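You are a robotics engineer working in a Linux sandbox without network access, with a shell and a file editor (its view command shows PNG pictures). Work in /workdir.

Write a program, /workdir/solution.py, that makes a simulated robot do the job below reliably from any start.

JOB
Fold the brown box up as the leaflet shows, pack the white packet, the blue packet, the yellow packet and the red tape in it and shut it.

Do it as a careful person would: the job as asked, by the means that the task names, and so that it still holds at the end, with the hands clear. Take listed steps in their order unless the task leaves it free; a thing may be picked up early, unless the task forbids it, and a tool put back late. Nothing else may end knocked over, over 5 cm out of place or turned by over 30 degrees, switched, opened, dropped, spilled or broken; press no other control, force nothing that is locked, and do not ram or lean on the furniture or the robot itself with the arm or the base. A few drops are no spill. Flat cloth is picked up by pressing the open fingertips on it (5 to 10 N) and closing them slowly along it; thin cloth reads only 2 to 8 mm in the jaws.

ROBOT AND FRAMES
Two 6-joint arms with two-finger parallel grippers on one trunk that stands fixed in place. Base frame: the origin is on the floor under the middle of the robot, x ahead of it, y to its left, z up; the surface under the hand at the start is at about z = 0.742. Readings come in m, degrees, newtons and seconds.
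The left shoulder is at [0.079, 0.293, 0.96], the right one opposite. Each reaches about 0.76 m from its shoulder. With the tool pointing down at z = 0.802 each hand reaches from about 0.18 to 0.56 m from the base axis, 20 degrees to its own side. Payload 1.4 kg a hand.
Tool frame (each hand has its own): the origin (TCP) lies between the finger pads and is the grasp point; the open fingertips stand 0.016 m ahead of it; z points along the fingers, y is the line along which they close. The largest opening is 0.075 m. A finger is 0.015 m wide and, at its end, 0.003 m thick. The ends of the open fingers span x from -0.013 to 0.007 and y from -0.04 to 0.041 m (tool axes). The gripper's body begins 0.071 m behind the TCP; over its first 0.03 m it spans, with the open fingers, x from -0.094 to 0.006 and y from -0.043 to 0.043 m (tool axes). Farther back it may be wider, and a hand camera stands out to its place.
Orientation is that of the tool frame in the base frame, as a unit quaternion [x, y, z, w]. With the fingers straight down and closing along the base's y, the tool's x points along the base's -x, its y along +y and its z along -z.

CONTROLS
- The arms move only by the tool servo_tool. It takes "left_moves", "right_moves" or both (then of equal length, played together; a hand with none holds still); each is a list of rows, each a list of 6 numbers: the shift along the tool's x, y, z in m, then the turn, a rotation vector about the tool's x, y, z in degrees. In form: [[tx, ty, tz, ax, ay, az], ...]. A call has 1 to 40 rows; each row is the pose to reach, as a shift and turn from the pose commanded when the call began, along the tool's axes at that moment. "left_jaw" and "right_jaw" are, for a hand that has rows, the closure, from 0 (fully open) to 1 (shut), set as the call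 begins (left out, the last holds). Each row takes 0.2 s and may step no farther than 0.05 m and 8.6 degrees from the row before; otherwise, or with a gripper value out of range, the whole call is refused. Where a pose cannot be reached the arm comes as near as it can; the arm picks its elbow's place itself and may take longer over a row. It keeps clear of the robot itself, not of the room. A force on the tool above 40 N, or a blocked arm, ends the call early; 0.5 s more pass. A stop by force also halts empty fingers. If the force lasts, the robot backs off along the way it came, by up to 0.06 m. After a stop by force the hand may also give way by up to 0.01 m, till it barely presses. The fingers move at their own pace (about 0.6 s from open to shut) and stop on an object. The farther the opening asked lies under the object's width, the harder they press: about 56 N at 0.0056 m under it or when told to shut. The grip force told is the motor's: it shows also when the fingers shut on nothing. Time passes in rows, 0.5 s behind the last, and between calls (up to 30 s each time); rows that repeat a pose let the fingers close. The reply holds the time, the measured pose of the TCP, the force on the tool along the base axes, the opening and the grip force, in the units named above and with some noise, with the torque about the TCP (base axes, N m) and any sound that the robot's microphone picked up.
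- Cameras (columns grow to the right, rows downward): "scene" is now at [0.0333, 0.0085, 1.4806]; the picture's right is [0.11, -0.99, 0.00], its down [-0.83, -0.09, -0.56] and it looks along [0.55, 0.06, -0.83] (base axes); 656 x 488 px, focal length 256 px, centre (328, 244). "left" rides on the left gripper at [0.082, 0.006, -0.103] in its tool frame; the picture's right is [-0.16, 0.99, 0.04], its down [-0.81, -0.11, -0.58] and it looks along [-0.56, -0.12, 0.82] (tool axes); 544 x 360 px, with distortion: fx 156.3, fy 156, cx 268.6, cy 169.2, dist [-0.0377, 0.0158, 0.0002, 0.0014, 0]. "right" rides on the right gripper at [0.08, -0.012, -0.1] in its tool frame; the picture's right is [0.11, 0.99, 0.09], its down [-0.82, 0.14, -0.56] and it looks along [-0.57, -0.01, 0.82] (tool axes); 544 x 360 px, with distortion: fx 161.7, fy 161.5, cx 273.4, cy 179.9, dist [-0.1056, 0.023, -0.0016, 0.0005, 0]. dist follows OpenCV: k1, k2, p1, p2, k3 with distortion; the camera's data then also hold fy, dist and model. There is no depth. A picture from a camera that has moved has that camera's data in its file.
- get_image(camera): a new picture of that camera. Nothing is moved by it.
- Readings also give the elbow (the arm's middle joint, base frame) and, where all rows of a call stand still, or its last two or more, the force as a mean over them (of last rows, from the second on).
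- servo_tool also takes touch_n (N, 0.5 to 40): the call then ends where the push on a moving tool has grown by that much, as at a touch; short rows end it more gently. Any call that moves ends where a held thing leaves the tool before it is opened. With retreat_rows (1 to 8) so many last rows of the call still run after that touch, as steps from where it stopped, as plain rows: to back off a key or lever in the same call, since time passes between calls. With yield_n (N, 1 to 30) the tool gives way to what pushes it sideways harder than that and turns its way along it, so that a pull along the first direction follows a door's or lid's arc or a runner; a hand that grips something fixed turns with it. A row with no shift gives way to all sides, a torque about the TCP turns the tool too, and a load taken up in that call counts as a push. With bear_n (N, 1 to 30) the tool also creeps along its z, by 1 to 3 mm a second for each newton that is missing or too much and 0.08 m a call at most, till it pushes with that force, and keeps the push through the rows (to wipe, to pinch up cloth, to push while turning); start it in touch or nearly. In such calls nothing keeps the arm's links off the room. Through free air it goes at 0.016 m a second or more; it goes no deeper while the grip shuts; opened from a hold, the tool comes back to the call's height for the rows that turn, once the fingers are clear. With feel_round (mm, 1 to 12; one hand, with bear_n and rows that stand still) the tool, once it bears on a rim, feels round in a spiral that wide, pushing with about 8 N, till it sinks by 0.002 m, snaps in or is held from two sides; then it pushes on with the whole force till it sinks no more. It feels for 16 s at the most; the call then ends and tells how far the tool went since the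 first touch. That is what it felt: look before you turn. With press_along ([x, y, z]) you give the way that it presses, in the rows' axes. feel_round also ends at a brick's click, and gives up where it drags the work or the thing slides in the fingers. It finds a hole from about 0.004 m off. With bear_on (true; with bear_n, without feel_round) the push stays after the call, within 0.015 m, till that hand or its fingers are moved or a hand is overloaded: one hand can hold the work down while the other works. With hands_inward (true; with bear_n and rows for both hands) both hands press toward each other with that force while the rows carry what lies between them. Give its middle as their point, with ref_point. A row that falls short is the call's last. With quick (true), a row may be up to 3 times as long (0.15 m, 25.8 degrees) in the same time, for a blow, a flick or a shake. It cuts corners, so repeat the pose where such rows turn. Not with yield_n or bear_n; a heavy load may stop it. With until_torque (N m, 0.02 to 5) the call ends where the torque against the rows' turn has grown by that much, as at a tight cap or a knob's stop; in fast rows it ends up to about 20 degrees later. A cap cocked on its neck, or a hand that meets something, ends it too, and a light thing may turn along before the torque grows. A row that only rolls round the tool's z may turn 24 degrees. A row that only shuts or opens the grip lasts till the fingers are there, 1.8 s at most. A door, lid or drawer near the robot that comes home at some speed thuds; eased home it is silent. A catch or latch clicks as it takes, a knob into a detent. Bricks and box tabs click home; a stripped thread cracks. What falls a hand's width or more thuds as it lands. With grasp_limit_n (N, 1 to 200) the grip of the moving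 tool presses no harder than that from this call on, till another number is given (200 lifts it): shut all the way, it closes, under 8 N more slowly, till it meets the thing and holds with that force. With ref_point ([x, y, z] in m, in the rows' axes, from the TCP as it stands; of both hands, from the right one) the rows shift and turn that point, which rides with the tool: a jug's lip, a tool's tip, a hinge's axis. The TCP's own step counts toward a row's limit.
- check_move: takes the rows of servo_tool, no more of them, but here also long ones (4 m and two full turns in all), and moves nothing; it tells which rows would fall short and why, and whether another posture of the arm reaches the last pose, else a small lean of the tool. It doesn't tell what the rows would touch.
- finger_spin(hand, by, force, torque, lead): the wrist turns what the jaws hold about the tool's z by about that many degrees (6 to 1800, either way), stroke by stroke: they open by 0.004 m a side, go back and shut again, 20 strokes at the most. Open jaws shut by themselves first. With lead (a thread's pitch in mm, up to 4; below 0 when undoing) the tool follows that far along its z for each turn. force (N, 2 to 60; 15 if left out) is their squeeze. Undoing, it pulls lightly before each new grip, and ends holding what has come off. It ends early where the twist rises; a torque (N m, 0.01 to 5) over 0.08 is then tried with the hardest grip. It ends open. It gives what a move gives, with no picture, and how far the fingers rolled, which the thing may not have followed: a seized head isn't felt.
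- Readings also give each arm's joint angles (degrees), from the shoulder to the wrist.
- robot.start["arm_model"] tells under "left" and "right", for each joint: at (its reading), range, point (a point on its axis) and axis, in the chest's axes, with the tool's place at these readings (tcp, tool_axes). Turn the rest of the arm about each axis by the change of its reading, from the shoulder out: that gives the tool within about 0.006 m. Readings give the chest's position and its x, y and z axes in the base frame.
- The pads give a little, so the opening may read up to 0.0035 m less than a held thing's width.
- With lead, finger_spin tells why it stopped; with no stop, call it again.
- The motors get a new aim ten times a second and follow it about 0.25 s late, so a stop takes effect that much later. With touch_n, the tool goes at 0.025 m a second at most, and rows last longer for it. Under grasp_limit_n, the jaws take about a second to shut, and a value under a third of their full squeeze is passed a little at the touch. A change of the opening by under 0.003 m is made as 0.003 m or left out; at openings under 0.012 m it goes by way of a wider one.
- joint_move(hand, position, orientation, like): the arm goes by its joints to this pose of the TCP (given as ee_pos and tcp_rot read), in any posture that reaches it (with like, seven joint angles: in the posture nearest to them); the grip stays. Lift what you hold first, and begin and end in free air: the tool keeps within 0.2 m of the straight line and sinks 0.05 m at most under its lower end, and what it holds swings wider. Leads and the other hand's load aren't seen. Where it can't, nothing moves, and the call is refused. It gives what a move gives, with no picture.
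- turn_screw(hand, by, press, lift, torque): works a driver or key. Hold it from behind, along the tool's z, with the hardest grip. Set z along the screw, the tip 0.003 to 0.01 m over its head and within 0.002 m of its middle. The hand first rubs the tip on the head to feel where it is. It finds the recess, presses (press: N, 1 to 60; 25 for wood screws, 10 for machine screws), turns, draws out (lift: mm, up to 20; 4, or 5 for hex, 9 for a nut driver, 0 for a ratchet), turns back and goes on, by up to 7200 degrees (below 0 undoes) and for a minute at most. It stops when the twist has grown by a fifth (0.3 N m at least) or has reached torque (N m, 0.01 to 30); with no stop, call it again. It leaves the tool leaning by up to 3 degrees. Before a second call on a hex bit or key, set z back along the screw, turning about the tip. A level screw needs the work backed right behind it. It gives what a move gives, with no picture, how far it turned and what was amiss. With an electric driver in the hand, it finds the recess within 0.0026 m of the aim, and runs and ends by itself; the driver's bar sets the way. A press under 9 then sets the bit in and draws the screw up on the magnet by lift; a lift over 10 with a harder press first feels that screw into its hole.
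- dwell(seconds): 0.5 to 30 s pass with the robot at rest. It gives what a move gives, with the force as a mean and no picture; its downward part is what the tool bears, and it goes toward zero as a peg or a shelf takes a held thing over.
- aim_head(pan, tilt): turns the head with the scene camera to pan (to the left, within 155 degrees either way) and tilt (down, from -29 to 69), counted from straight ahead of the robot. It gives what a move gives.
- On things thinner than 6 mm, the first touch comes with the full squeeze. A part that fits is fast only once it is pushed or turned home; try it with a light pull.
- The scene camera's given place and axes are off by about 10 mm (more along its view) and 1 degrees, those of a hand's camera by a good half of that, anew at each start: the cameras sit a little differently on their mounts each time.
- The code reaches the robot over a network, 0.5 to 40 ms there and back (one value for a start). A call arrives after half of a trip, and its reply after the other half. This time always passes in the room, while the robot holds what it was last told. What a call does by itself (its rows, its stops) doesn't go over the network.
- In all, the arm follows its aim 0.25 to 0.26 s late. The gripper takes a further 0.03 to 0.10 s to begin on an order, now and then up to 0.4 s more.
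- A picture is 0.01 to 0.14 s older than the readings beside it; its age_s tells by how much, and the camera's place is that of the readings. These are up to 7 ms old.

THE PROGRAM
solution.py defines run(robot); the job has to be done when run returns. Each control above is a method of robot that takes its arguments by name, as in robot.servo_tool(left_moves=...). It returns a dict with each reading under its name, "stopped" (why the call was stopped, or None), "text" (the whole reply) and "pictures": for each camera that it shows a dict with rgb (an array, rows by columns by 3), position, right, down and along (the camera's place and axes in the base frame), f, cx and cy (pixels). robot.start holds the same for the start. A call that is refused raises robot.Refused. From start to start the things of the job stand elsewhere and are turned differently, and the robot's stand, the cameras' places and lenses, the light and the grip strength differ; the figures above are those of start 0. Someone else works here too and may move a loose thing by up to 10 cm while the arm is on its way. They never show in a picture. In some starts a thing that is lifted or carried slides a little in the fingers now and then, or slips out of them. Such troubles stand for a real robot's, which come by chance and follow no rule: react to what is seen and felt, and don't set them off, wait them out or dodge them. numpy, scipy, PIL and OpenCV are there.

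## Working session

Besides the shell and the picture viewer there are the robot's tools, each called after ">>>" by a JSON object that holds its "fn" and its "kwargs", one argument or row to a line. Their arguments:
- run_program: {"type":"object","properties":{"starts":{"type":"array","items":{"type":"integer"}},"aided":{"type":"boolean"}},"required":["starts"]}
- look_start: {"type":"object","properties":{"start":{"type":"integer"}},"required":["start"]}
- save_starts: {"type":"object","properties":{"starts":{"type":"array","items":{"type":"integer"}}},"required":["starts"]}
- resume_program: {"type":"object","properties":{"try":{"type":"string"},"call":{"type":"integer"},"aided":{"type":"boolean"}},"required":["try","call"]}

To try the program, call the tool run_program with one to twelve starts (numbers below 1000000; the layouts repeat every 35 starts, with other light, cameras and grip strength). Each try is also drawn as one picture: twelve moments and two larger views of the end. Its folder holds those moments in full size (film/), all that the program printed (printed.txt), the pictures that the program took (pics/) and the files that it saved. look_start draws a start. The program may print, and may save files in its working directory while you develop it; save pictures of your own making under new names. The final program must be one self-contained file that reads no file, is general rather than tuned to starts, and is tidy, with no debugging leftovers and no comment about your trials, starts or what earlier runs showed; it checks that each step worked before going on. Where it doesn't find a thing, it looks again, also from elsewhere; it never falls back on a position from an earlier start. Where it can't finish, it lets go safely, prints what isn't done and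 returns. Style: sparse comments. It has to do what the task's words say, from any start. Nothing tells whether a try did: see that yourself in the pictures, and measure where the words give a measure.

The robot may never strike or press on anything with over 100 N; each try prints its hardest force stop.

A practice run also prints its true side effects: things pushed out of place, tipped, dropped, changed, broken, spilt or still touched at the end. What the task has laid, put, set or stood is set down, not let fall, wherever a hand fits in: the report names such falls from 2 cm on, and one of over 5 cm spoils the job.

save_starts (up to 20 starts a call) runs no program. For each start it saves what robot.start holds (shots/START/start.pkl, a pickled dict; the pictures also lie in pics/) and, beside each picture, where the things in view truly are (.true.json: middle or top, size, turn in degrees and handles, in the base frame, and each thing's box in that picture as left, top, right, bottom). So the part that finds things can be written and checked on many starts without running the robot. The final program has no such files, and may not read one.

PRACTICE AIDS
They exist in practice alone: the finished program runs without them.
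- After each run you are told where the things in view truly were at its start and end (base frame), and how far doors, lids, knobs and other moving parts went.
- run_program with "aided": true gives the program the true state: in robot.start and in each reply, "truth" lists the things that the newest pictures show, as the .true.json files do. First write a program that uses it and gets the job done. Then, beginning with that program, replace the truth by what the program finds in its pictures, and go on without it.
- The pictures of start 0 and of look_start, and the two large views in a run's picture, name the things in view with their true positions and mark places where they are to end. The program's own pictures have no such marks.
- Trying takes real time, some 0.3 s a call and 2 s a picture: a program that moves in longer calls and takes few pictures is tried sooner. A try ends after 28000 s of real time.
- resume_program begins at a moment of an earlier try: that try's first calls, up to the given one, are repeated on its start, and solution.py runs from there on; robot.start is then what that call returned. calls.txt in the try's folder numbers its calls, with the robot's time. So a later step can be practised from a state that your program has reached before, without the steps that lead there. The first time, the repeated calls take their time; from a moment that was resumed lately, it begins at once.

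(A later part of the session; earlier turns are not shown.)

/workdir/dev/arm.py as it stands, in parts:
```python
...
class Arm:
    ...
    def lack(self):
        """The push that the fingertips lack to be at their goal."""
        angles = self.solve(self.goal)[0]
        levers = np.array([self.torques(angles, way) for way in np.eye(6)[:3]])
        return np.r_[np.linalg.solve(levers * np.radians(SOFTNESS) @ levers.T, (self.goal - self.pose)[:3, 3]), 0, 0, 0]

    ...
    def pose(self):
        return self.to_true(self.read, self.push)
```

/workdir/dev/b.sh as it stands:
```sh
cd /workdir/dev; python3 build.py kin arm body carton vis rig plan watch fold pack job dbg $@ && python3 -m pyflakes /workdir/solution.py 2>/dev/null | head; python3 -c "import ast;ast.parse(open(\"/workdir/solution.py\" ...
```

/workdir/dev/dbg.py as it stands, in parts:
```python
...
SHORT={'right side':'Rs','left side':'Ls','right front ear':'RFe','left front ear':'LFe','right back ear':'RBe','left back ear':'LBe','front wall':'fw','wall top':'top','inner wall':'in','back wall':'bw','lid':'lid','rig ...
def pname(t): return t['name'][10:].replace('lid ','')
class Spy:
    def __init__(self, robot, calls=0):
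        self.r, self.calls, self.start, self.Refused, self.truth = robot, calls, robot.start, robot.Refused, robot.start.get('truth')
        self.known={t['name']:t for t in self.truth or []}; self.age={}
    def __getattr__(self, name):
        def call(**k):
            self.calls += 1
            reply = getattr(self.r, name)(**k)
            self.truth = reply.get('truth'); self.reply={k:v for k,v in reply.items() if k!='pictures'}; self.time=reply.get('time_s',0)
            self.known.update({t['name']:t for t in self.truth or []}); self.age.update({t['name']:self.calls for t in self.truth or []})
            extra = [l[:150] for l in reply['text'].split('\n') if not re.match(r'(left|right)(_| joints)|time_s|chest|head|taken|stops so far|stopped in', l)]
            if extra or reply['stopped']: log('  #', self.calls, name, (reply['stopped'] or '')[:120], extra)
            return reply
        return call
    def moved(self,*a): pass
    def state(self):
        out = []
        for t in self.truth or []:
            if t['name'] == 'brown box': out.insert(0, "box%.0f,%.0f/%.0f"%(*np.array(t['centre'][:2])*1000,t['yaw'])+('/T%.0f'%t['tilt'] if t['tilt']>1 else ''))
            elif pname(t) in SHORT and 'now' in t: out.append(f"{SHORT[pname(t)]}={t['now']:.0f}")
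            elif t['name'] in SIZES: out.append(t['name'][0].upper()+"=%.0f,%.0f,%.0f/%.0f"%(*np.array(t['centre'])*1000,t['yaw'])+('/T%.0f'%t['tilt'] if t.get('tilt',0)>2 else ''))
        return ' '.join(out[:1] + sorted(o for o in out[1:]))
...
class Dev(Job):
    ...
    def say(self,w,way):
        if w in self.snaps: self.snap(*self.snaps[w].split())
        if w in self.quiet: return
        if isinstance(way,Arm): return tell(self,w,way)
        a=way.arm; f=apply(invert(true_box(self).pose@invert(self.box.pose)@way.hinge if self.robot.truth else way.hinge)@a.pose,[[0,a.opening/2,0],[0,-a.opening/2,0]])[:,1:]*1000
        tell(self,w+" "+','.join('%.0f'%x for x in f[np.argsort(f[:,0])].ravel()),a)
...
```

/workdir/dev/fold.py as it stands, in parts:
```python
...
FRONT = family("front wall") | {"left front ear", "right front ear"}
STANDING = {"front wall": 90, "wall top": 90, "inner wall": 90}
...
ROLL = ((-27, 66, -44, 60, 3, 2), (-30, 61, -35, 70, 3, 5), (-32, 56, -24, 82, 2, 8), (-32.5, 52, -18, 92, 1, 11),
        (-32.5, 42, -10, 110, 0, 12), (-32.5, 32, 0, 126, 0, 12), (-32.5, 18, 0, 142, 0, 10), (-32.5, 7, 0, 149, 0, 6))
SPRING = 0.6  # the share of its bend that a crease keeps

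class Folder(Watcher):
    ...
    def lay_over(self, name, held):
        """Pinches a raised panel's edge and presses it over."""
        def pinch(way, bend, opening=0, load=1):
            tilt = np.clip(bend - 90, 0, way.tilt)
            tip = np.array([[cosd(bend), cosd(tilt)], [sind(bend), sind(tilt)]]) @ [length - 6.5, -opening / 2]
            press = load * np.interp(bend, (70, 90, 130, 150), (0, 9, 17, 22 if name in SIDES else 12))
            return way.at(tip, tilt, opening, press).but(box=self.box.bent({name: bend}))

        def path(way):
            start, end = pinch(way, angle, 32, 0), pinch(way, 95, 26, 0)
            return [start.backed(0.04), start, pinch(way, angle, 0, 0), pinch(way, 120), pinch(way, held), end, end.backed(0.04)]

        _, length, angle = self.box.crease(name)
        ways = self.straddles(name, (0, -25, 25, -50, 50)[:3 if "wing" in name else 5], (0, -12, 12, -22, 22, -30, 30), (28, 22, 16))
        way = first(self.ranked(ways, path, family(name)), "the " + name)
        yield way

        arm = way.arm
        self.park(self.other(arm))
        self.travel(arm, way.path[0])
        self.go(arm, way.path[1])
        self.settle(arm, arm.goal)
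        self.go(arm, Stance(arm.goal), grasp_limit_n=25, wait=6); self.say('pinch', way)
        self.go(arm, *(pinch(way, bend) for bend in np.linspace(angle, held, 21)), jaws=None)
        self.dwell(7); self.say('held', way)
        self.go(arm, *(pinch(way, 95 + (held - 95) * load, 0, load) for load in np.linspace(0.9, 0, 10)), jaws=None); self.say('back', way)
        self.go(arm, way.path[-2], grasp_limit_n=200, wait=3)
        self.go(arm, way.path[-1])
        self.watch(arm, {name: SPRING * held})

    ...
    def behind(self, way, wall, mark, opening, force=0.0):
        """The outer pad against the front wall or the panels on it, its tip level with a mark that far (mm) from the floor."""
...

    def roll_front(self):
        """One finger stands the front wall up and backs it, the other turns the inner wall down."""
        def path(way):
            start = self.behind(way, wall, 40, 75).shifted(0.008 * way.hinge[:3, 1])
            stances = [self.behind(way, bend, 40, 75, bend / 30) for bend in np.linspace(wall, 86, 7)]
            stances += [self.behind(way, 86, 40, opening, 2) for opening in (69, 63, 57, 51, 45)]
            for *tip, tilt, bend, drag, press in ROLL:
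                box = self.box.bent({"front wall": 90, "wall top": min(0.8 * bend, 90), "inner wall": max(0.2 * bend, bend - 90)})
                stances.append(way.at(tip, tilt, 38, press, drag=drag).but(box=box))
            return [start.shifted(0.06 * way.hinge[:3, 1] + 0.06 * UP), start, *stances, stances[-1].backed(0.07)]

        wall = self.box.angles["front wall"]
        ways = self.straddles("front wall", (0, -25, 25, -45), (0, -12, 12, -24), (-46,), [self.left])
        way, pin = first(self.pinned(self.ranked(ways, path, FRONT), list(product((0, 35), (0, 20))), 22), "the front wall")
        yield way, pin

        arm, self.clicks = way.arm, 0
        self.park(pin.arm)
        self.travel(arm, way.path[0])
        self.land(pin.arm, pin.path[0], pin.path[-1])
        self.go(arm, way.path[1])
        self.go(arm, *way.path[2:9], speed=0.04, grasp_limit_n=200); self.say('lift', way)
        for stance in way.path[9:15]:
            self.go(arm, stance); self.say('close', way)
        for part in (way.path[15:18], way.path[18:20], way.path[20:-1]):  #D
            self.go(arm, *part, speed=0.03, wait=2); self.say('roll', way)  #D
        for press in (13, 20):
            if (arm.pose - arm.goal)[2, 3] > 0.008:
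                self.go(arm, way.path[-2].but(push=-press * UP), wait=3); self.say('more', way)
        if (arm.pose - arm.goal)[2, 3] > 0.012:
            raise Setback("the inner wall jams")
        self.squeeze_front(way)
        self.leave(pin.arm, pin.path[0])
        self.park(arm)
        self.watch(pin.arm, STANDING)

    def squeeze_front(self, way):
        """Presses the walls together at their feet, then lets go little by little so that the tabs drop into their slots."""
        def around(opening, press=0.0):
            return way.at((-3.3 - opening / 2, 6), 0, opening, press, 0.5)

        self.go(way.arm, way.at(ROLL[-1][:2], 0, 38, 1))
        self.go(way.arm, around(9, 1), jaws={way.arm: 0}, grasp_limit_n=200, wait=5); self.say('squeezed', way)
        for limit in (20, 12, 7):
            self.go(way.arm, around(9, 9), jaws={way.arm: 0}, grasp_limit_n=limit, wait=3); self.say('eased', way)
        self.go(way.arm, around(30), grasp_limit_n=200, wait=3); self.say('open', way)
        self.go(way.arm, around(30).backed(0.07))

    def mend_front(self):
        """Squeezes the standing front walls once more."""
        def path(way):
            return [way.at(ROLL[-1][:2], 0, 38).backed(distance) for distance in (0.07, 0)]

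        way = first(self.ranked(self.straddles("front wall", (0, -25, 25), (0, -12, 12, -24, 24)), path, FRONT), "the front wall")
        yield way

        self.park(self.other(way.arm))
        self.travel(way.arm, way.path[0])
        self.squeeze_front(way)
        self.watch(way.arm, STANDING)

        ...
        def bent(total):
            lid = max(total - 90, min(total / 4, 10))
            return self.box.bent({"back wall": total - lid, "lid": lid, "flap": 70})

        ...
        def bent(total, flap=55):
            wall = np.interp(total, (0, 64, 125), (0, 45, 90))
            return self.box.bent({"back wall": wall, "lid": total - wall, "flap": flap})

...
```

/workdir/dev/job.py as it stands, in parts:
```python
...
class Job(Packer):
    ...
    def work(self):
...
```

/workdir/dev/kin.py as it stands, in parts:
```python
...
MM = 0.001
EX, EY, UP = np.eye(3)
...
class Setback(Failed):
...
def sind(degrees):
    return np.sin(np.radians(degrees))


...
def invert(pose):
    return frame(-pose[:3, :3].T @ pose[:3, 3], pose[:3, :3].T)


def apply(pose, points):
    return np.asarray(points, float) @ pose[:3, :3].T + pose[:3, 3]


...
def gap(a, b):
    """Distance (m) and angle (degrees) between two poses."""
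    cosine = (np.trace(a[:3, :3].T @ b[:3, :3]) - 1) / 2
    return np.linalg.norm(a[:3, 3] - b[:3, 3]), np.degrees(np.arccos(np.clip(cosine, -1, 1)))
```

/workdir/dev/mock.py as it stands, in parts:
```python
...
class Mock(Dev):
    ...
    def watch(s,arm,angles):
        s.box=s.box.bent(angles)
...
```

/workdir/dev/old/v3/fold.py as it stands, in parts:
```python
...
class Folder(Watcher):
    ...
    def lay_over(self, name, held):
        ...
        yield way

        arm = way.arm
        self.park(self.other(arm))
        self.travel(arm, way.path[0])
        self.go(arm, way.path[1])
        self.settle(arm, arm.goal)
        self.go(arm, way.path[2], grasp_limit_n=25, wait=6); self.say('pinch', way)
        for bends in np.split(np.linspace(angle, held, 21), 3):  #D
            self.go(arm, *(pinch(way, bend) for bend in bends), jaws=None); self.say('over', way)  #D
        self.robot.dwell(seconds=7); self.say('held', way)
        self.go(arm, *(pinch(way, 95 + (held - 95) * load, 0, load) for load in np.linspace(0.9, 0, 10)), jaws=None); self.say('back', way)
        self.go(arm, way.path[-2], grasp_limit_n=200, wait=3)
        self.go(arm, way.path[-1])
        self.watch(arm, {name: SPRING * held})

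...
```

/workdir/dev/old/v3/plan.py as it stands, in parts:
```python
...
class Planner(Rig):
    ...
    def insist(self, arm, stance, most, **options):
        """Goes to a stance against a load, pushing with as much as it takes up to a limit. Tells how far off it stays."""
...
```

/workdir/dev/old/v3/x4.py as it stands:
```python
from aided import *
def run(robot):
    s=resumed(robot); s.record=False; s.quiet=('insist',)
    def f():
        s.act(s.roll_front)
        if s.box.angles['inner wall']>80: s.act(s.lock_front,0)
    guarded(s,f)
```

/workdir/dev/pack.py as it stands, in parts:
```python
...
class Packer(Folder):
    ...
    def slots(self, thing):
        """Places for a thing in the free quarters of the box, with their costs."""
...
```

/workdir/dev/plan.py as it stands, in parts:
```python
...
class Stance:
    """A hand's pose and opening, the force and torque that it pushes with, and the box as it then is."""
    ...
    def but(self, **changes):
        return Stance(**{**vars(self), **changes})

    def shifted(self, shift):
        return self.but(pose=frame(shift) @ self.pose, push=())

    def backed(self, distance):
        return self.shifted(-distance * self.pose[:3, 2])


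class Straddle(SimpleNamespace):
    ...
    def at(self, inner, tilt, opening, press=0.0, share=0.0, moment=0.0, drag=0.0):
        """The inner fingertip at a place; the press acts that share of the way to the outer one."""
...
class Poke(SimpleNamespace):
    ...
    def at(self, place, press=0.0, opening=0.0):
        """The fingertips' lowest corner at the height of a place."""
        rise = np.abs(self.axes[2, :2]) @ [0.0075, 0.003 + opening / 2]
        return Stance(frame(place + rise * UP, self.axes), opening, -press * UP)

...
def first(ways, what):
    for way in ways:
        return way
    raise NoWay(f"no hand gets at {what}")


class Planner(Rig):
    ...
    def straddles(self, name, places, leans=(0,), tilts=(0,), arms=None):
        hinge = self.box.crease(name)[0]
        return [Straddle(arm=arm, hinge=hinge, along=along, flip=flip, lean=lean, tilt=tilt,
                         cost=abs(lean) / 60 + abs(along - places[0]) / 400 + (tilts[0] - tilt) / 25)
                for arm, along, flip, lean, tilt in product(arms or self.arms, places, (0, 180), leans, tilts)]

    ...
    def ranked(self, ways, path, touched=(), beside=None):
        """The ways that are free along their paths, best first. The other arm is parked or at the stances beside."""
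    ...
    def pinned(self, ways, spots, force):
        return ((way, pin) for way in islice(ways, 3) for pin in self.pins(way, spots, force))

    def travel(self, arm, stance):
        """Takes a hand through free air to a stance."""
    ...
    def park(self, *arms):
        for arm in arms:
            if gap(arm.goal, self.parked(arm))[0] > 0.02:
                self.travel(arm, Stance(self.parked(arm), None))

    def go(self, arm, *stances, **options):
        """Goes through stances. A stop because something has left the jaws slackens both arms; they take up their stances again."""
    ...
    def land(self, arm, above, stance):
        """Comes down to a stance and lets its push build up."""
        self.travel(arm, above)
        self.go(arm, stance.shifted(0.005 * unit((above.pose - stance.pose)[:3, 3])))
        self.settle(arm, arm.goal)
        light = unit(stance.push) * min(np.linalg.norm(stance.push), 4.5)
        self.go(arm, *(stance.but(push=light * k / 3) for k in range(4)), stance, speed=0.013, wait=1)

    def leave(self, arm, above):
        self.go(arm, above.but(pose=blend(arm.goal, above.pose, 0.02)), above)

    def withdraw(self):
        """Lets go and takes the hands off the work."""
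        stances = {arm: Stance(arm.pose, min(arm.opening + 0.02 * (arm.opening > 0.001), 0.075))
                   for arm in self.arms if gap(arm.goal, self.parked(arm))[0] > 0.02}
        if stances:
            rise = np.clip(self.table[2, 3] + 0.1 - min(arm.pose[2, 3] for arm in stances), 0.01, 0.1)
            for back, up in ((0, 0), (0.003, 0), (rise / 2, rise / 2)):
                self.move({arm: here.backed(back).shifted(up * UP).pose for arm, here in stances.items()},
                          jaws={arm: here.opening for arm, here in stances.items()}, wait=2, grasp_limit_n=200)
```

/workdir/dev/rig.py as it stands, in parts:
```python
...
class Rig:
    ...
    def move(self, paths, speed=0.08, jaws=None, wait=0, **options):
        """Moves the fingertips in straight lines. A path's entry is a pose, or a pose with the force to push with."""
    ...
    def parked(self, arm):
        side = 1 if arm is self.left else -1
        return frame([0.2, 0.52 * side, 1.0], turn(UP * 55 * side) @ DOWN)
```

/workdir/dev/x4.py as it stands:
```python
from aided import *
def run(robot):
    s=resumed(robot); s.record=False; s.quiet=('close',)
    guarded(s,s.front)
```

```bash
cd /workdir/dev && python3 - <<'E'
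s=open('fold.py').read()
a=s.index('    def roll_front(self):'); b=s.index('    def squeeze_front(self, way):')
s=s[:a]+'''    def roll_front(self):
        """One finger stands the front wall up and backs it, the other turns the inner wall down."""
        def path(way):
            start = self.behind(way, wall, 40, 75).shifted(0.008 * way.hinge[:3, 1])
            stances = [self.behind(way, bend, 40, 75) for bend in np.linspace(wall, 86, 7)]
            stances += [self.behind(way, 86, 40, opening) for opening in (69, 63, 57, 51, 45)]
            for *tip, tilt, bend, drag, press in ROLL:
                box = self.box.bent({"front wall": 90, "wall top": min(0.8 * bend, 90), "inner wall": max(0.2 * bend, bend - 90)})
                stances.append(way.at(tip, tilt, 38, press, drag=drag).but(box=box))
            return [start.shifted(0.06 * way.hinge[:3, 1] + 0.06 * UP), start, *stances, stances[-1].backed(0.07)]

        wall = self.box.angles["front wall"]
        ways = self.straddles("front wall", (0, -25, 25, -45), (0, -12, 12, -24), (-46,), [self.left])
        way, pin = first(self.pinned(self.ranked(ways, path, FRONT | {"floor"}), list(product((0, 35), (0, 20))), 22), "the front wall")
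        yield way, pin

        arm, self.clicks = way.arm, 0
        self.park(pin.arm)
        self.travel(arm, way.path[0])
        self.land(pin.arm, pin.path[0], pin.path[-1])
        self.go(arm, way.path[1], grasp_limit_n=200)
        for stance in way.path[2:14]:
            self.insist(arm, stance, 11, "the front wall"); self.say('lift', way)
        self.go(arm, way.path[14]); self.say('roll', way)
        for part in (way.path[15:16], way.path[16:18], way.path[18:20], way.path[20:-1]):  #D
            self.go(arm, *part, speed=0.03, wait=2); self.say('roll', way)  #D
        self.insist(arm, way.path[-2], 13, "the inner wall"); self.say('more', way)
        self.squeeze_front(way)
        self.leave(pin.arm, pin.path[0])
        self.park(arm)
        self.watch(pin.arm, STANDING)

'''+s[b:]
s=s.replace('''[length - 6.5, -opening / 2]''','''[length - 8 - 4 * abs(sind(way.lean)), -opening / 2]''')
s=s.replace('''        self.go(arm, *(pinch(way, bend) for bend in np.linspace(angle, held, 21)), jaws=None)
''','''        for bends in np.split(np.linspace(angle, held, 21), 3):
            radius = np.hypot(*apply(invert(way.hinge), arm.pose[:3, 3])[1:]) / MM
            if arm.opening < 0.0015 or radius > length + 2:
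                raise Setback(f"the {name} slips from the fingers")
            self.go(arm, *(pinch(way, bend) for bend in bends), jaws=None); self.say('over', way)
''')
open('fold.py','w').write(s)

s=open('plan.py').read()
a=s.index('    def withdraw(')
s=s[:a]+'''    def insist(self, arm, stance, most, what):
        """Goes to a stance against a load, pushing with as much as it takes up to a limit."""
        for _ in range(5):
            push = arm.push + 0.7 * arm.lack()
            self.go(arm, stance.but(push=push * most / max(np.linalg.norm(push), most)), speed=0.04)
            if gap(arm.pose, arm.goal)[0] < 0.005:
                break
        if gap(arm.pose, arm.goal)[0] > 0.012 or arm.opening > stance.opening + 0.005:
            raise Setback(what + " jams")

    def withdraw(self):
        """Takes the load off the hands, then lets go and takes them off the work."""
        stances = {arm: Stance(arm.pose, min(arm.opening + 0.024 * (arm.opening > 0.0005), 0.075))
                   for arm in self.arms if gap(arm.goal, self.parked(arm))[0] > 0.02}
        if stances:
            rise = np.clip(self.table[2, 3] + 0.1 - min(arm.pose[2, 3] for arm in stances), 0.01, 0.1)
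            self.move({arm: [here.pose, here.backed(0.003).pose] for arm, here in stances.items()}, wait=2)
            for back, up in ((0.005, 0), (rise / 2, rise / 2)):
                self.move({arm: here.backed(back).shifted(up * UP).pose for arm, here in stances.items()},
                          jaws={arm: here.opening for arm, here in stances.items()}, wait=2, grasp_limit_n=200)
'''
open('plan.py','w').write(s)
E
echo "093_start39/342" > resume.txt; bash b.sh aided x4
```

```text
(no output)
```

>>> {"fn": "resume_program", "kwargs": {
  "try": "093_start39",
  "call": 342,
  "aided": true
}}

```text
start 39: the program ran to its end; ended at 863 s after 78 calls; force stops 0; side effects: none; picture: runs/094_start39/film.png
truly, at the start (base frame, m): brown box middle [0.393, -0.143, 0.75], turned 168.0 degrees; white packet middle [0.421, 0.098, 0.76], turned -165.0 degrees; brown box inside top [0.392, -0.144, 0.752], turned 168.0 degrees; blue packet middle [0.313, 0.122, 0.759], turned 141.0 degrees; yellow packet middle [0.442, 0.166, 0.759], turned -8.0 degrees; red tape middle [0.593, 0.143, 0.758], turned 104.0 degrees; brown box right side middle [0.278, -0.118, 0.75], turned to 0.0 degrees (shut 90.0, open 0.0); brown box right front ear middle [0.304, 0.002, 0.75], turned to -0.0 degrees (shut 90.0, open 0.0); large buffing wheel middle [0.254, 0.286, 0.756], turned -91.0 degrees; small buffing wheel middle [0.328, 0.301, 0.756], turned -99.0 degrees; knurled nut middle [0.405, 0.284, 0.756], turned 139.0 degrees; brown box right back ear middle [0.253, -0.237, 0.75], turned to 0.0 degrees (shut 90.0, open 0.0); brown box front wall middle [0.418, -0.023, 0.75], turned to -0.0 degrees (shut 90.0, open 0.0); brown box inner wall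 middle [0.43, 0.033, 0.75], turned to 0.0 degrees (shut 90.0, open 0.0); oil bottle middle [0.404, 0.349, 0.787], turned -82.0 degrees; medium buffing wheel middle [0.152, 0.288, 0.756], turned -84.0 degrees
truly, at the end (base frame, m): brown box middle [0.39, -0.177, 0.75], turned 177.0 degrees; white packet middle [0.421, 0.098, 0.76], turned -165.0 degrees; brown box inside top [0.39, -0.179, 0.752], turned 177.0 degrees; blue packet middle [0.313, 0.122, 0.759], turned 141.0 degrees; yellow packet middle [0.442, 0.166, 0.759], turned -8.0 degrees; red tape middle [0.593, 0.143, 0.758], turned 104.0 degrees; brown box wall top middle [0.394, -0.083, 0.801], turned to 94.7 degrees (shut 90.0, open 0.0); brown box left front ear middle [0.456, -0.087, 0.775], turned to 89.6 degrees (shut 90.0, open 0.0); brown box front wall middle [0.395, -0.08, 0.776], turned to 89.5 degrees (shut 90.0, open 0.0); brown box inner wall middle [0.394, -0.087, 0.775], turned to 84.5 degrees (shut 90.0, open 0.0); brown box left side middle [0.481, -0.181, 0.776], turned to 90.5 degrees (shut 90.0, open 0.0); brown box right front ear middle [0.332, -0.08, 0.776], turned to 89.6 degrees (shut 90.0, open 0.0); brown box right side middle [0.298, -0.172, 0.776], turned to 89.8 degrees (shut 90.0, open 0.0); brown box left back ear middle [0.448, -0.276, 0.775], turned to 83.9 degrees (shut 90.0, open 0.0); brown box right back ear middle [0.322, -0.266, 0.776], turned to 92.3 degrees (shut 90.0, open 0.0); brown box back wall middle [0.383, -0.299, 0.75], turned to 0.1 degrees (shut 90.0, open 0.0)
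truly, parts that move: brown box right side turns from 90 (shut) to 0 (open) degrees: 0 at the start, 0 to 150.1 on the way, 89.8 at the end; brown box right front ear turns from 90 (shut) to 0 (open) degrees: -0 at the start, -34.2 to 152.2 on the way, 89.6 at the end; brown box right back ear turns from 90 (shut) to 0 (open) degrees: 0 at the start, -34.6 to 157.2 on the way, 92.3 at the end; brown box front wall turns from 90 (shut) to 0 (open) degrees: -0 at the start, -0.7 to 90.8 on the way, 89.5 at the end; brown box inner wall turns from 90 (shut) to 0 (open) degrees: 0 at the start, 0 to 110.2 on the way, 84.5 at the end; brown box wall top turns from 90 (shut) to 0 (open) degrees: -0 at the start, -1.2 to 97.9 on the way, 94.7 at the end; brown box back wall turns from 90 (shut) to 0 (open) degrees: -0 at the start, -0.7 to 0.2 on the way, 0.1 at the end; brown box right lid wing turns from 90 (shut) to 0 (open) degrees: 0 at the start, 0 to 0.1 on the way, 0.1 at the end
```

```bash
cd /workdir && d=$(ls -d runs/* | tail -1) && cut -c1-150 $d/log.txt | head -70
```

```text
342 roll_front l(0,0,-12,-46)1.0 r(15,0,35)0.9
  354 lift -5,57,47,3: l 0,-118,30 e0,0,-1 F3,-2,1 o75.0 | box389,-173/177 B=313,122,759/141 LBe=84 LFe=86 Ls=85 R=593,143,758/104 RBe=92 RFe=90 Rs=82
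  356 lift -8,65,44,11: l 0,-115,38 e0,-2,-2 F-1,0,-0 o75.0 | fw=18
  358 lift -14,73,39,20: l 1,-109,46 e1,-3,-3 F-1,-1,0 o75.0 | fw=30
  359 lift -22,80,31,27: l 1,-101,53 e1,-2,-3 F0,-2,-1 o75.0 | fw=42
  362 lift -30,86,23,33: l 1,-93,59 e1,-1,-3 F1,-3,-3 o75.0 | fw=56
  363 lift -36,89,17,36: l 2,-87,63 e2,-3,-3 F2,-4,-2 o75.0 | fw=67
  364 lift -45,92,7,38: l 2,-77,65 e2,-2,-2 F3,-4,0 o75.0 | LFe=88 fw=82
  365 lift -44,91,4,41: l 2,-77,66 e2,1,1 F0,-3,-0 o69.3 | LFe=90 RFe=92 fw=88 top=50
  370 lift -41,90,2,44: l -2,-77,67 e-2,3,4 F3,-4,1 o63.4 | LFe=94 RFe=96 fw=90 top=49
  371 lift -37,83,3,41: l -2,-80,62 e-2,2,2 F-1,-2,1 o57.5 | LFe=91 RFe=93 Rs=83 fw=88
  372 lift -32,79,3,42: l -2,-82,60 e-2,2,2 F-3,0,-1 o51.4 | LFe=90 RFe=92 in=8 top=50
  373 lift -27,74,4,42: l -1,-85,58 e-1,1,2 F0,-1,0 o44.5 | in=9 top=51
  374 roll -26,68,1,42: l -0,-84,55 e-0,1,1 F-1,-3,2 o37.8 | LFe=95 RFe=97 fw=91 in=10 top=54
  375 roll -30,58,1,36: l -0,-82,47 e-0,1,-4 F0,-1,3 o37.8 | LFe=97 Ls=86 RFe=98 Rs=86 in=17 top=70
  376 roll -28,38,8,27: l 0,-86,32 e0,-4,-15 F-1,-0,5 o37.8 | LFe=93 Ls=90 RFe=93 Rs=90 in=31 top=98
  377 roll -28,5,10,7: l 7,-87,6 e7,-4,-28 F-0,1,5 o37.8 | LFe=92 RFe=92 fw=90 in=56
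  378 roll -29,3,9,4: l 6,-87,4 e6,-3,-5 F2,-1,7 o37.6 | LFe=90 RFe=90 top=97
  383 more -34,3,4,3: l 2,-82,3 e2,1,-5 F2,1,1 o37.8 | fw=88 in=50 top=96
  385 squeezed -5,4,3,4: l 2,-94,4 e2,-1,-4 F1,1,1 o8.4 | box389,-174/177 fw=90 in=110 top=70
  386 eased -6,5,3,5: l 2,-94,5 e2,-1,-3 F0,-1,7 o8.4 |
  387 eased -6,5,3,5: l 2,-94,5 e2,-1,-3 F0,1,7 o8.4 |
  388 eased -6,5,3,5: l 2,-94,5 e2,-1,-3 F-0,1,7 o8.4 |
  389 open -14,5,16,5: l -0,-96,5 e-0,-3,-2 F0,0,0 o30.4 | in=109
  393 watch: |
393 lock_front 0 r(-5,0,-90)1.0
  399 ridge: r 3,-90,53 e3,2,-2 F1,2,28 | in=108
  400 ridge: r 4,-89,51 e4,3,-4 F1,0,29 |
  402 watch: |
402 mend_front r(0,0,0,0)0.5
  405 squeezed -6,4,2,4: r 1,-92,4 e1,2,-2 F2,1,-1 o8.4 | box389,-177/177 Rs=88 top=72
  406 eased -6,4,3,4: r -0,-92,4 e-0,1,-2 F1,0,8 o8.8 | box390,-177/177
  407 eased -6,4,3,4: r -0,-92,4 e-0,1,-2 F1,-0,7 o9.0 | top=73
  408 eased -7,4,3,4: r -0,-92,4 e-0,2,-2 F1,1,6 o9.2 | Rs=89 in=103 top=78
  409 open -16,3,14,3: r 1,-93,3 e1,1,-3 F-1,-1,-1 o30.2 | in=102
  411 watch: |
411 lock_front -45 r(-5,0,-90)1.0
  # 417 servo_tool  ['heard: click, click']
  417 ridge: r -42,-91,52 e3,1,-3 F0,-0,29 | Rs=90 in=84 top=95
  418 ridge: r -41,-90,49 e4,2,-6 F1,1,30 |
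  420 watch: |
DONE 420 862.6
```

```bash
cd /workdir/dev && python3 - <<'E'
s=open('fold.py').read()
a=s.index('ROLL = '); b=s.index('SPRING = 0.6')
s=s[:a]+'''ROLL = ((-27, 66, -44, 60, 3, 1), (-30, 61, -35, 70, 2, 3), (-32, 56, -24, 82, 2, 4), (-32.5, 50, -17, 94, 1, 5), (-32.5, 42, -10, 110, 1, 5),
        (-32.5, 33, 0, 125, 1, 5), (-32.5, 24, 0, 136, 0, 4), (-32.5, 15, 0, 144, 0, 3), (-32.5, 7, 0, 149, 0, 2))
'''+s[b:]
a=s.index("        self.go(arm, way.path[14]); self.say('roll', way)"); b=s.index("        self.squeeze_front(way)\n        self.leave(pin.arm")
s=s[:a]+'''        for stance in way.path[14:-1]:
            self.go(arm, stance, speed=0.03, wait=1); self.say('roll', way)
            if gap(arm.pose, arm.goal)[0] > 0.016:
                raise Setback("the inner wall jams")
        self.insist(arm, stance, 13, "the inner wall"); self.say('more', way)
'''+s[b:]
a=s.index('    def squeeze_front(self, way):'); b=s.index('    def mend_front(self):')
s=s[:a]+'''    def squeeze_front(self, way):
        """Presses the walls' feet together, little by little so that the tabs have time to drop into their slots."""
        def around(opening):
            return way.at((1.5 - opening, 6), 0, opening)

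        self.go(way.arm, around(16), grasp_limit_n=200, wait=2); self.say('near', way)
        for limit in (7, 10, 13, 17, 21, 26, 32, 40):
            self.go(way.arm, around(10), jaws={way.arm: 0}, grasp_limit_n=limit, wait=5); self.say('squeezed', way)
            if way.arm.opening < 0.0097:
                break
        for limit in (12, 6):
            self.go(way.arm, around(10), jaws={way.arm: 0}, grasp_limit_n=limit, wait=3); self.say('eased', way)
        loose = around(10).but(opening=0.03)
        self.go(way.arm, loose, grasp_limit_n=200, wait=3); self.say('open', way)
        self.go(way.arm, loose.backed(0.07))

'''+s[b:]
s=s.replace('''        self.travel(way.arm, way.path[0])
        self.squeeze_front(way)''','''        self.travel(way.arm, way.path[0])
        self.go(way.arm, way.path[1])
        self.squeeze_front(way)''')
s=s.replace("[way.at(ROLL[-1][:2], 0, 38).backed(distance) for distance in (0.07, 0)]","[way.at((-20, 6), 0, 32).backed(distance) for distance in (0.07, 0)]")
s=s.replace('''(0, -12, 12, -24, 24)), path, FRONT), "the front wall")''','''(0, -12, 12, -24, 24)), path, FRONT | {"floor"}), "the front wall")''')
open('fold.py','w').write(s)
E
sed -i "s/s.quiet=('close',)/s.quiet=('lift',)/" x4.py; bash b.sh aided x4
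```

```text
(no output)
```

>>> {"fn": "resume_program", "kwargs": {
  "try": "093_start39",
  "call": 342,
  "aided": true
}}

```text
start 39: the program ran to its end; ended at 858 s after 74 calls; force stops 0; side effects: none; picture: runs/095_start39/film.png
truly, at the start (base frame, m): brown box middle [0.393, -0.143, 0.75], turned 168.0 degrees; white packet middle [0.421, 0.098, 0.76], turned -165.0 degrees; brown box inside top [0.392, -0.144, 0.752], turned 168.0 degrees; blue packet middle [0.313, 0.122, 0.759], turned 141.0 degrees; yellow packet middle [0.442, 0.166, 0.759], turned -8.0 degrees; red tape middle [0.593, 0.143, 0.758], turned 104.0 degrees; brown box right side middle [0.278, -0.118, 0.75], turned to 0.0 degrees (shut 90.0, open 0.0); brown box right front ear middle [0.304, 0.002, 0.75], turned to -0.0 degrees (shut 90.0, open 0.0); large buffing wheel middle [0.254, 0.286, 0.756], turned -91.0 degrees; small buffing wheel middle [0.328, 0.301, 0.756], turned -99.0 degrees; knurled nut middle [0.405, 0.284, 0.756], turned 139.0 degrees; brown box right back ear middle [0.253, -0.237, 0.75], turned to 0.0 degrees (shut 90.0, open 0.0); brown box front wall middle [0.418, -0.023, 0.75], turned to -0.0 degrees (shut 90.0, open 0.0); brown box inner wall middle [0.43, 0.033, 0.75], turned to 0.0 degrees (shut 90.0, open 0.0); oil bottle middle [0.404, 0.349, 0.787], turned -82.0 degrees; medium buffing wheel middle [0.152, 0.288, 0.756], turned -84.0 degrees
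truly, at the end (base frame, m): brown box middle [0.39, -0.176, 0.75], turned 177.0 degrees; white packet middle [0.421, 0.098, 0.76], turned -165.0 degrees; brown box inside top [0.39, -0.178, 0.752], turned 177.0 degrees; blue packet middle [0.313, 0.122, 0.759], turned 141.0 degrees; yellow packet middle [0.442, 0.166, 0.759], turned -8.0 degrees; red tape middle [0.593, 0.143, 0.758], turned 104.0 degrees; brown box wall top middle [0.395, -0.083, 0.801], turned to 94.6 degrees (shut 90.0, open 0.0); brown box front wall middle [0.395, -0.079, 0.776], turned to 89.5 degrees (shut 90.0, open 0.0); brown box inner wall middle [0.395, -0.087, 0.775], turned to 84.5 degrees (shut 90.0, open 0.0); brown box left side middle [0.481, -0.181, 0.776], turned to 90.5 degrees (shut 90.0, open 0.0); brown box right side middle [0.298, -0.171, 0.776], turned to 89.8 degrees (shut 90.0, open 0.0); brown box left back ear middle [0.447, -0.276, 0.775], turned to 84.0 degrees (shut 90.0, open 0.0); brown box right back ear middle [0.322, -0.264, 0.776], turned to 92.4 degrees (shut 90.0, open 0.0); brown box back wall middle [0.383, -0.298, 0.75], turned to -0.0 degrees (shut 90.0, open 0.0); polishing case middle [0.243, 0.525, 0.786], turned -91.0 degrees; box leaflet middle [0.682, -0.207, 0.881], turned -91.0 degrees
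truly, parts that move: brown box right side turns from 90 (shut) to 0 (open) degrees: 0 at the start, 0 to 90.5 on the way, 89.8 at the end; brown box right front ear turns from 90 (shut) to 0 (open) degrees: -0 at the start, -0 to 98.5 on the way, 89.6 at the end; brown box right back ear turns from 90 (shut) to 0 (open) degrees: 0 at the start, 0 to 92.5 on the way, 92.4 at the end; brown box front wall turns from 90 (shut) to 0 (open) degrees: -0 at the start, -0 to 90.8 on the way, 89.5 at the end; brown box inner wall turns from 90 (shut) to 0 (open) degrees: 0 at the start, 0 to 110.1 on the way, 84.5 at the end; brown box left back ear turns from 90 (shut) to 0 (open) degrees: 84.1 at the start, 84 to 84.1 on the way, 84 at the end; brown box left side turns from 90 (shut) to 0 (open) degrees: 84.6 at the start, 84.6 to 90.5 on the way, 90.5 at the end; brown box back wall turns from 90 (shut) to 0 (open) degrees: -0.2 at the start, -0.2 to 0 on the way, -0 at the end
```

```bash
cd /workdir && d=$(ls -d runs/* | tail -1) && cut -c1-130 $d/log.txt | head -70
```

```text
342 roll_front l(0,0,-12,-46)1.0 r(15,0,35)0.9
  368 roll -25,69,2,43: l -1,-84,56 e-1,1,2 F0,-3,1 o37.8 | box389,-174/177 B=313,122,759/141 LBe=84 LFe=95 Ls=85 R=593,143,758/10
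  369 roll -29,62,2,41: l -2,-82,52 e-2,1,0 F1,-2,2 o37.8 | LFe=96 RFe=98 Rs=84 in=14 top=62
  370 roll -31,56,4,41: l -2,-82,49 e-2,0,-1 F-1,-2,3 o37.8 | LFe=98 Ls=86 Rs=86 in=18 top=71
  371 roll -31,55,5,44: l -2,-83,49 e-2,-0,4 F1,-2,6 o37.8 | in=21 top=72
  372 roll -31,53,6,46: l -2,-83,49 e-2,-0,9 F2,-4,7 o37.8 | Ls=87 Rs=87 in=24 top=73
  373 roll -31,50,7,50: l -2,-84,50 e-2,-1,16 F2,-3,7 o37.6 | LFe=97 in=27
  374 roll -34,31,4,31: l -4,-80,31 e-4,3,6 F-3,3,5 o37.8 | LFe=93 Ls=90 RFe=93 Rs=90 in=30 top=98
  375 roll -36,23,2,22: l -3,-79,22 e-3,4,6 F0,1,5 o37.8 | LFe=92 RFe=92 fw=90 in=38
  376 roll -36,19,2,18: l -3,-79,19 e-3,4,10 F1,-1,3 o37.8 | in=41
  381 more -34,4,4,3: l -2,-80,4 e-2,3,-5 F-3,2,0 o38.0 | LFe=90 RFe=90 in=47
  # 382 servo_tool stopped in row 3 (left hand): the held thing left the tool; the commanded pose is now the measured one []
  # 383 servo_tool stopped in row 1 (left hand): the held thing left the tool; the commanded pose is now the measured one []
  384 near -13,6,4,6: l 1,-91,6 e1,-1,-2 F0,-0,0 o16.2 | in=109 top=70
  385 squeezed -6,6,3,6: l -0,-94,6 e-0,-1,-2 F1,-1,0 o8.8 | in=110
  386 eased -6,6,3,6: l -0,-94,6 e-0,-1,-2 F2,-1,0 o8.8 |
  387 eased -6,6,3,6: l -0,-94,6 e-0,-1,-2 F1,0,0 o8.8 |
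  388 open -16,8,13,8: l -1,-94,8 e-1,-1,0 F0,-1,-0 o29.8 | in=109
  392 watch: | in=108
392 lock_front 0 r(-5,0,-90)1.0
  397 ridge: r 3,-91,54 e3,1,-1 F-0,-0,29 |
  398 ridge: r 3,-90,52 e3,2,-3 F1,0,29 | in=107
  400 watch: | in=108
400 mend_front r(0,0,0,0)1.0
  403 near -14,7,2,7: r -0,-89,7 e-0,1,1 F-0,-0,-1 o16.0 | box389,-175/177
  404 squeezed -7,7,2,7: r 1,-92,7 e1,1,1 F0,0,0 o9.2 | box390,-176/177 in=110 top=71
  405 eased -7,7,2,7: r 1,-92,7 e1,1,1 F1,1,-1 o9.0 |
  406 eased -7,7,2,7: r 1,-92,7 e1,1,1 F-1,1,0 o9.2 | in=109
  407 open -18,6,13,6: r 1,-92,6 e1,1,0 F-0,1,-0 o30.2 | in=104 top=75
  409 watch: |
409 lock_front -45 r(-5,0,-90)1.0
  # 413 servo_tool  ['heard: click, click']
  413 ridge: r -42,-91,52 e3,1,-3 F-1,1,27 | in=85 top=95
  414 ridge: r -41,-90,48 e4,2,-7 F-0,0,30 | in=84
  416 watch: |
DONE 416 858.2
```

```bash
cd /workdir/dev && python3 - <<'E'
s=open('fold.py').read()
s=s.replace('''        self.go(way.arm, around(16), grasp_limit_n=200, wait=2); self.say('near', way)
''','')
s=s.replace("for limit in (12, 6):","for limit in (9, 6, 4, 3, 2, 1):")
open('fold.py','w').write(s)
s=open('dbg.py').read()
s=s.replace('''out.append(f"{SHORT[pname(t)]}={t['now']:.0f}")''','''out.append(f"{SHORT[pname(t)]}={t['now']:.{int(Spy.fine and pname(t) in STANDING)}f}")''').replace("class Spy:\n","class Spy:\n    fine=False\n")
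open('dbg.py','w').write(s)
E
sed -i "s/s.quiet=('lift',)/s.quiet=('lift','roll'); Spy.fine=True/" x4.py; bash b.sh aided x4
```

```text
(no output)
```

>>> {"fn": "resume_program", "kwargs": {
  "try": "093_start39",
  "call": 342,
  "aided": true
}}

```text
start 39: the program ran to its end; ended at 893 s after 93 calls; force stops 0; side effects: none; picture: runs/096_start39/film.png
truly, at the start (base frame, m): brown box middle [0.393, -0.143, 0.75], turned 168.0 degrees; white packet middle [0.421, 0.098, 0.76], turned -165.0 degrees; brown box inside top [0.392, -0.144, 0.752], turned 168.0 degrees; blue packet middle [0.313, 0.122, 0.759], turned 141.0 degrees; yellow packet middle [0.442, 0.166, 0.759], turned -8.0 degrees; red tape middle [0.593, 0.143, 0.758], turned 104.0 degrees; brown box right side middle [0.278, -0.118, 0.75], turned to 0.0 degrees (shut 90.0, open 0.0); brown box right front ear middle [0.304, 0.002, 0.75], turned to -0.0 degrees (shut 90.0, open 0.0); large buffing wheel middle [0.254, 0.286, 0.756], turned -91.0 degrees; small buffing wheel middle [0.328, 0.301, 0.756], turned -99.0 degrees; knurled nut middle [0.405, 0.284, 0.756], turned 139.0 degrees; brown box right back ear middle [0.253, -0.237, 0.75], turned to 0.0 degrees (shut 90.0, open 0.0); brown box front wall middle [0.418, -0.023, 0.75], turned to -0.0 degrees (shut 90.0, open 0.0); brown box inner wall middle [0.43, 0.033, 0.75], turned to 0.0 degrees (shut 90.0, open 0.0); oil bottle middle [0.404, 0.349, 0.787], turned -82.0 degrees; medium buffing wheel middle [0.152, 0.288, 0.756], turned -84.0 degrees
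truly, at the end (base frame, m): brown box middle [0.39, -0.174, 0.75], turned 177.0 degrees; white packet middle [0.421, 0.098, 0.76], turned -165.0 degrees; brown box inside top [0.389, -0.175, 0.752], turned 177.0 degrees; blue packet middle [0.313, 0.122, 0.759], turned 141.0 degrees; yellow packet middle [0.442, 0.166, 0.759], turned -8.0 degrees; red tape middle [0.593, 0.143, 0.758], turned 104.0 degrees; brown box wall top middle [0.394, -0.08, 0.802], turned to 70.1 degrees (shut 90.0, open 0.0); brown box inner wall middle [0.394, -0.085, 0.778], turned to 107.3 degrees (shut 90.0, open 0.0); brown box front wall middle [0.394, -0.077, 0.776], turned to 89.7 degrees (shut 90.0, open 0.0); brown box right side middle [0.298, -0.169, 0.776], turned to 89.6 degrees (shut 90.0, open 0.0); brown box left side middle [0.481, -0.178, 0.776], turned to 90.4 degrees (shut 90.0, open 0.0); brown box right back ear middle [0.322, -0.262, 0.776], turned to 92.4 degrees (shut 90.0, open 0.0); brown box left back ear middle [0.448, -0.273, 0.775], turned to 84.0 degrees (shut 90.0, open 0.0); brown box back wall middle [0.383, -0.296, 0.75], turned to -0.0 degrees (shut 90.0, open 0.0); polishing case middle [0.243, 0.525, 0.786], turned -91.0 degrees; green polish bar middle [0.433, 0.558, 0.761], turned -97.0 degrees
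truly, parts that move: brown box right side turns from 90 (shut) to 0 (open) degrees: 0 at the start, 0 to 90.5 on the way, 89.6 at the end; brown box right front ear turns from 90 (shut) to 0 (open) degrees: -0 at the start, -0 to 98.5 on the way, 89.6 at the end; brown box right back ear turns from 90 (shut) to 0 (open) degrees: 0 at the start, 0 to 92.5 on the way, 92.4 at the end; brown box front wall turns from 90 (shut) to 0 (open) degrees: -0 at the start, -0 to 90.8 on the way, 89.7 at the end; brown box inner wall turns from 90 (shut) to 0 (open) degrees: 0 at the start, 0 to 110.2 on the way, 107.3 at the end; brown box left back ear turns from 90 (shut) to 0 (open) degrees: 84.1 at the start, 84 to 84.1 on the way, 84 at the end; brown box left side turns from 90 (shut) to 0 (open) degrees: 84.6 at the start, 84.6 to 90.5 on the way, 90.4 at the end; brown box back wall turns from 90 (shut) to 0 (open) degrees: -0.2 at the start, -0.2 to 0 on the way, -0 at the end
```

```bash
cd /workdir && d=$(ls -d runs/* | tail -1) && cut -c1-130 $d/log.txt | head -70
```

```text
342 roll_front l(0,0,-12,-46)1.0 r(15,0,35)0.9
  380 more -36,7,2,6: l -2,-80,7 e-2,3,-2 F4,-3,5 o37.8 | box389,-173/177 B=313,122,759/141 LBe=84 LFe=92 Ls=90 R=593,143,758/104 
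  381 squeezed -21,4,4,3: l -4,-88,4 e-4,5,-4 F1,-1,-4 o25.4 | LFe=90 RFe=90 fw=88.8 in=66.8 top=93.8
  382 squeezed -22,4,4,3: l -4,-88,4 e-4,5,-4 F1,-1,-2 o25.4 | in=66.9
  383 squeezed -22,4,4,3: l -4,-88,4 e-4,5,-4 F-3,2,-3 o25.2 | in=67.4 top=93.4
  384 squeezed -20,4,3,3: l -3,-88,4 e-3,5,-4 F0,-1,-1 o23.5 | in=73.6 top=89.2
  385 squeezed -11,5,3,4: l -3,-93,4 e-3,0,-3 F-5,4,-1 o13.2 | fw=89.5 in=104.5 top=70.2
  386 squeezed -7,4,2,4: l -2,-94,4 e-2,-1,-3 F-1,2,-1 o8.8 | fw=90.0 in=109.4 top=70.8
  387 eased -7,4,2,4: l -2,-94,4 e-2,-1,-3 F-1,1,-2 o9.0 | in=109.3
  388 eased -7,4,2,4: l -2,-94,4 e-2,-1,-3 F-0,1,-2 o9.2 | fw=89.9 in=109.2 top=70.9
  389 eased -7,4,2,4: l -2,-94,4 e-2,-1,-3 F0,-0,-2 o9.2 |
  390 eased -7,4,2,4: l -2,-94,4 e-2,-1,-3 F0,0,-1 o9.2 |
  391 eased -7,4,2,4: l -2,-94,4 e-2,-1,-3 F-2,1,-2 o9.2 |
  392 eased -8,5,1,5: l -2,-93,5 e-2,-0,-3 F-4,4,-2 o9.2 | in=108.6 top=71.5
  393 open -16,4,14,4: l -2,-96,4 e-2,-3,-3 F-1,1,-0 o30.2 | fw=89.8 in=108.8 top=69.6
  398 watch: | in=108.6
398 lock_front 0 r(-5,0,-90)1.0
  404 ridge: r 3,-91,54 e3,1,-1 F1,0,28 | fw=89.7 in=107.9 top=70.2
  405 ridge: r 3,-90,51 e3,2,-4 F-0,-0,30 | in=107.5 top=70.4
  407 watch: | in=107.7 top=70.0
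407 mend_front r(0,0,0,0)1.0
  410 squeezed -10,7,1,7: r 0,-93,7 e0,1,1 F-4,-3,0 o10.9 | fw=89.8 in=108.1 top=69.7
  411 squeezed -7,6,2,6: r 1,-93,6 e1,0,0 F0,-0,1 o9.0 | box389,-174/177 fw=90.0 in=110.2 top=69.9
  412 eased -7,6,2,6: r 1,-93,6 e1,0,0 F0,-0,-0 o9.0 |
  413 eased -8,6,2,6: r 1,-93,6 e1,1,0 F-1,-0,0 o9.2 | in=109.9 top=70.1
  414 eased -8,6,2,6: r 1,-93,6 e1,1,0 F-0,0,-0 o9.2 | top=70.2
  415 eased -8,6,2,6: r 1,-93,6 e1,1,0 F0,-0,1 o9.2 |
  416 eased -8,6,2,6: r 1,-93,6 e1,0,0 F0,0,1 o9.2 | in=109.8
  417 eased -7,6,2,6: r 1,-93,6 e1,-0,-0 F-0,0,-0 o9.2 | box390,-174/177 fw=89.9 in=108.3 top=71.8
  418 open -18,6,12,6: r 1,-92,6 e1,1,-0 F0,0,-0 o30.2 | fw=89.8 in=108.7 top=69.7
  420 watch: |
420 lock_front -45 r(-5,0,-90)1.0
  424 ridge: r -42,-91,54 e3,1,-1 F-0,0,30 | in=108.1 top=70.2
  425 ridge: r -40,-90,51 e5,2,-4 F0,1,30 | fw=89.7 in=107.7 top=70.3
  427 watch: | in=107.9 top=70.0
427 lock_front 45 r(-5,0,-90)1.0
  432 ridge: r 49,-89,51 e4,3,-4 F1,1,29 | in=107.4 top=70.4
  433 ridge: r 50,-88,51 e5,4,-4 F1,1,31 | in=107.0 top=70.5
  435 watch: | in=107.3 top=70.1
DONE 435 893.2
```

```bash
cd /workdir/dev && python3 - <<'E'
s=open('fold.py').read()
a=s.index('    def squeeze_front(self, way):'); b=s.index('    def mend_front(self):')
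s=s[:a]+'''    def squeeze_front(self, way):
        """Presses the walls' feet together, then rubs the inner wall down so that its tabs enter their slots."""
        def around(height, opening=0, press=0):
            return way.at((-8.5, height), 0, 10, press, 0.5).but(opening=opening * MM)

        arm = way.arm
        self.go(arm, around(7), grasp_limit_n=200, wait=5); self.say('squeezed', way)
        self.go(arm, around(7, 17), around(21, 17), speed=0.03, wait=1); self.say('up', way)
        self.go(arm, around(21), wait=5); self.say('squeezed', way)
        for limit in (12, 9, 6):
            self.go(arm, around(5, 0, 9), speed=0.03, grasp_limit_n=limit, wait=5); self.say('eased', way)
        self.go(arm, around(5), jaws=None)
        self.go(arm, around(5, 30), grasp_limit_n=200, wait=3); self.say('open', way)
        self.go(arm, around(5, 30).backed(0.07))

'''+s[b:]
open('fold.py','w').write(s)
E
bash b.sh aided x4
```

```text
(no output)
```

>>> {"fn": "resume_program", "kwargs": {
  "try": "093_start39",
  "call": 342,
  "aided": true
}}

```text
start 39: the program ran to its end; ended at 854 s after 78 calls; force stops 0; side effects: none; picture: runs/097_start39/film.png
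truly, at the start (base frame, m): brown box middle [0.393, -0.143, 0.75], turned 168.0 degrees; white packet middle [0.421, 0.098, 0.76], turned -165.0 degrees; brown box inside top [0.392, -0.144, 0.752], turned 168.0 degrees; blue packet middle [0.313, 0.122, 0.759], turned 141.0 degrees; yellow packet middle [0.442, 0.166, 0.759], turned -8.0 degrees; red tape middle [0.593, 0.143, 0.758], turned 104.0 degrees; brown box right side middle [0.278, -0.118, 0.75], turned to 0.0 degrees (shut 90.0, open 0.0); brown box right front ear middle [0.304, 0.002, 0.75], turned to -0.0 degrees (shut 90.0, open 0.0); large buffing wheel middle [0.254, 0.286, 0.756], turned -91.0 degrees; small buffing wheel middle [0.328, 0.301, 0.756], turned -99.0 degrees; knurled nut middle [0.405, 0.284, 0.756], turned 139.0 degrees; brown box right back ear middle [0.253, -0.237, 0.75], turned to 0.0 degrees (shut 90.0, open 0.0); brown box front wall middle [0.418, -0.023, 0.75], turned to -0.0 degrees (shut 90.0, open 0.0); brown box inner wall middle [0.43, 0.033, 0.75], turned to 0.0 degrees (shut 90.0, open 0.0); oil bottle middle [0.404, 0.349, 0.787], turned -82.0 degrees; medium buffing wheel middle [0.152, 0.288, 0.756], turned -84.0 degrees
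truly, at the end (base frame, m): brown box middle [0.386, -0.19, 0.75], turned 177.0 degrees; white packet middle [0.421, 0.098, 0.76], turned -165.0 degrees; brown box inside top [0.386, -0.192, 0.752], turned 177.0 degrees; blue packet middle [0.313, 0.122, 0.759], turned 141.0 degrees; yellow packet middle [0.442, 0.166, 0.759], turned -8.0 degrees; red tape middle [0.593, 0.143, 0.758], turned 104.0 degrees; brown box right back ear middle [0.318, -0.279, 0.776], turned to 92.4 degrees (shut 90.0, open 0.0); brown box right side middle [0.294, -0.186, 0.776], turned to 89.8 degrees (shut 90.0, open 0.0); brown box back wall middle [0.38, -0.312, 0.75], turned to 0.0 degrees (shut 90.0, open 0.0); brown box left back ear middle [0.444, -0.289, 0.776], turned to 84.0 degrees (shut 90.0, open 0.0); brown box wall top middle [0.39, -0.097, 0.802], turned to 80.0 degrees (shut 90.0, open 0.0); brown box left side middle [0.477, -0.195, 0.776], turned to 90.1 degrees (shut 90.0, open 0.0); brown box inner wall middle [0.39, -0.101, 0.777], turned to 99.1 degrees (shut 90.0, open 0.0); brown box front wall middle [0.39, -0.094, 0.776], turned to 89.5 degrees (shut 90.0, open 0.0); brown box lid middle [0.374, -0.429, 0.75], turned to -0.0 degrees (shut 90.0, open 0.0); brown box right lid wing middle [0.267, -0.428, 0.75], turned to 0.1 degrees (shut 90.0, open 0.0)
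truly, parts that move: brown box right side turns from 90 (shut) to 0 (open) degrees: 0 at the start, 0 to 90.2 on the way, 89.8 at the end; brown box right front ear turns from 90 (shut) to 0 (open) degrees: -0 at the start, -0 to 98.6 on the way, 89.6 at the end; brown box right back ear turns from 90 (shut) to 0 (open) degrees: 0 at the start, 0 to 92.5 on the way, 92.4 at the end; brown box front wall turns from 90 (shut) to 0 (open) degrees: -0 at the start, -0 to 90.9 on the way, 89.5 at the end; brown box inner wall turns from 90 (shut) to 0 (open) degrees: 0 at the start, 0 to 111.5 on the way, 99.1 at the end; brown box left back ear turns from 90 (shut) to 0 (open) degrees: 84.1 at the start, 84 to 84.1 on the way, 84 at the end; brown box left side turns from 90 (shut) to 0 (open) degrees: 84.6 at the start, 84.6 to 90.1 on the way, 90.1 at the end; brown box back wall turns from 90 (shut) to 0 (open) degrees: -0.2 at the start, -0.2 to 0 on the way, 0 at the end
```

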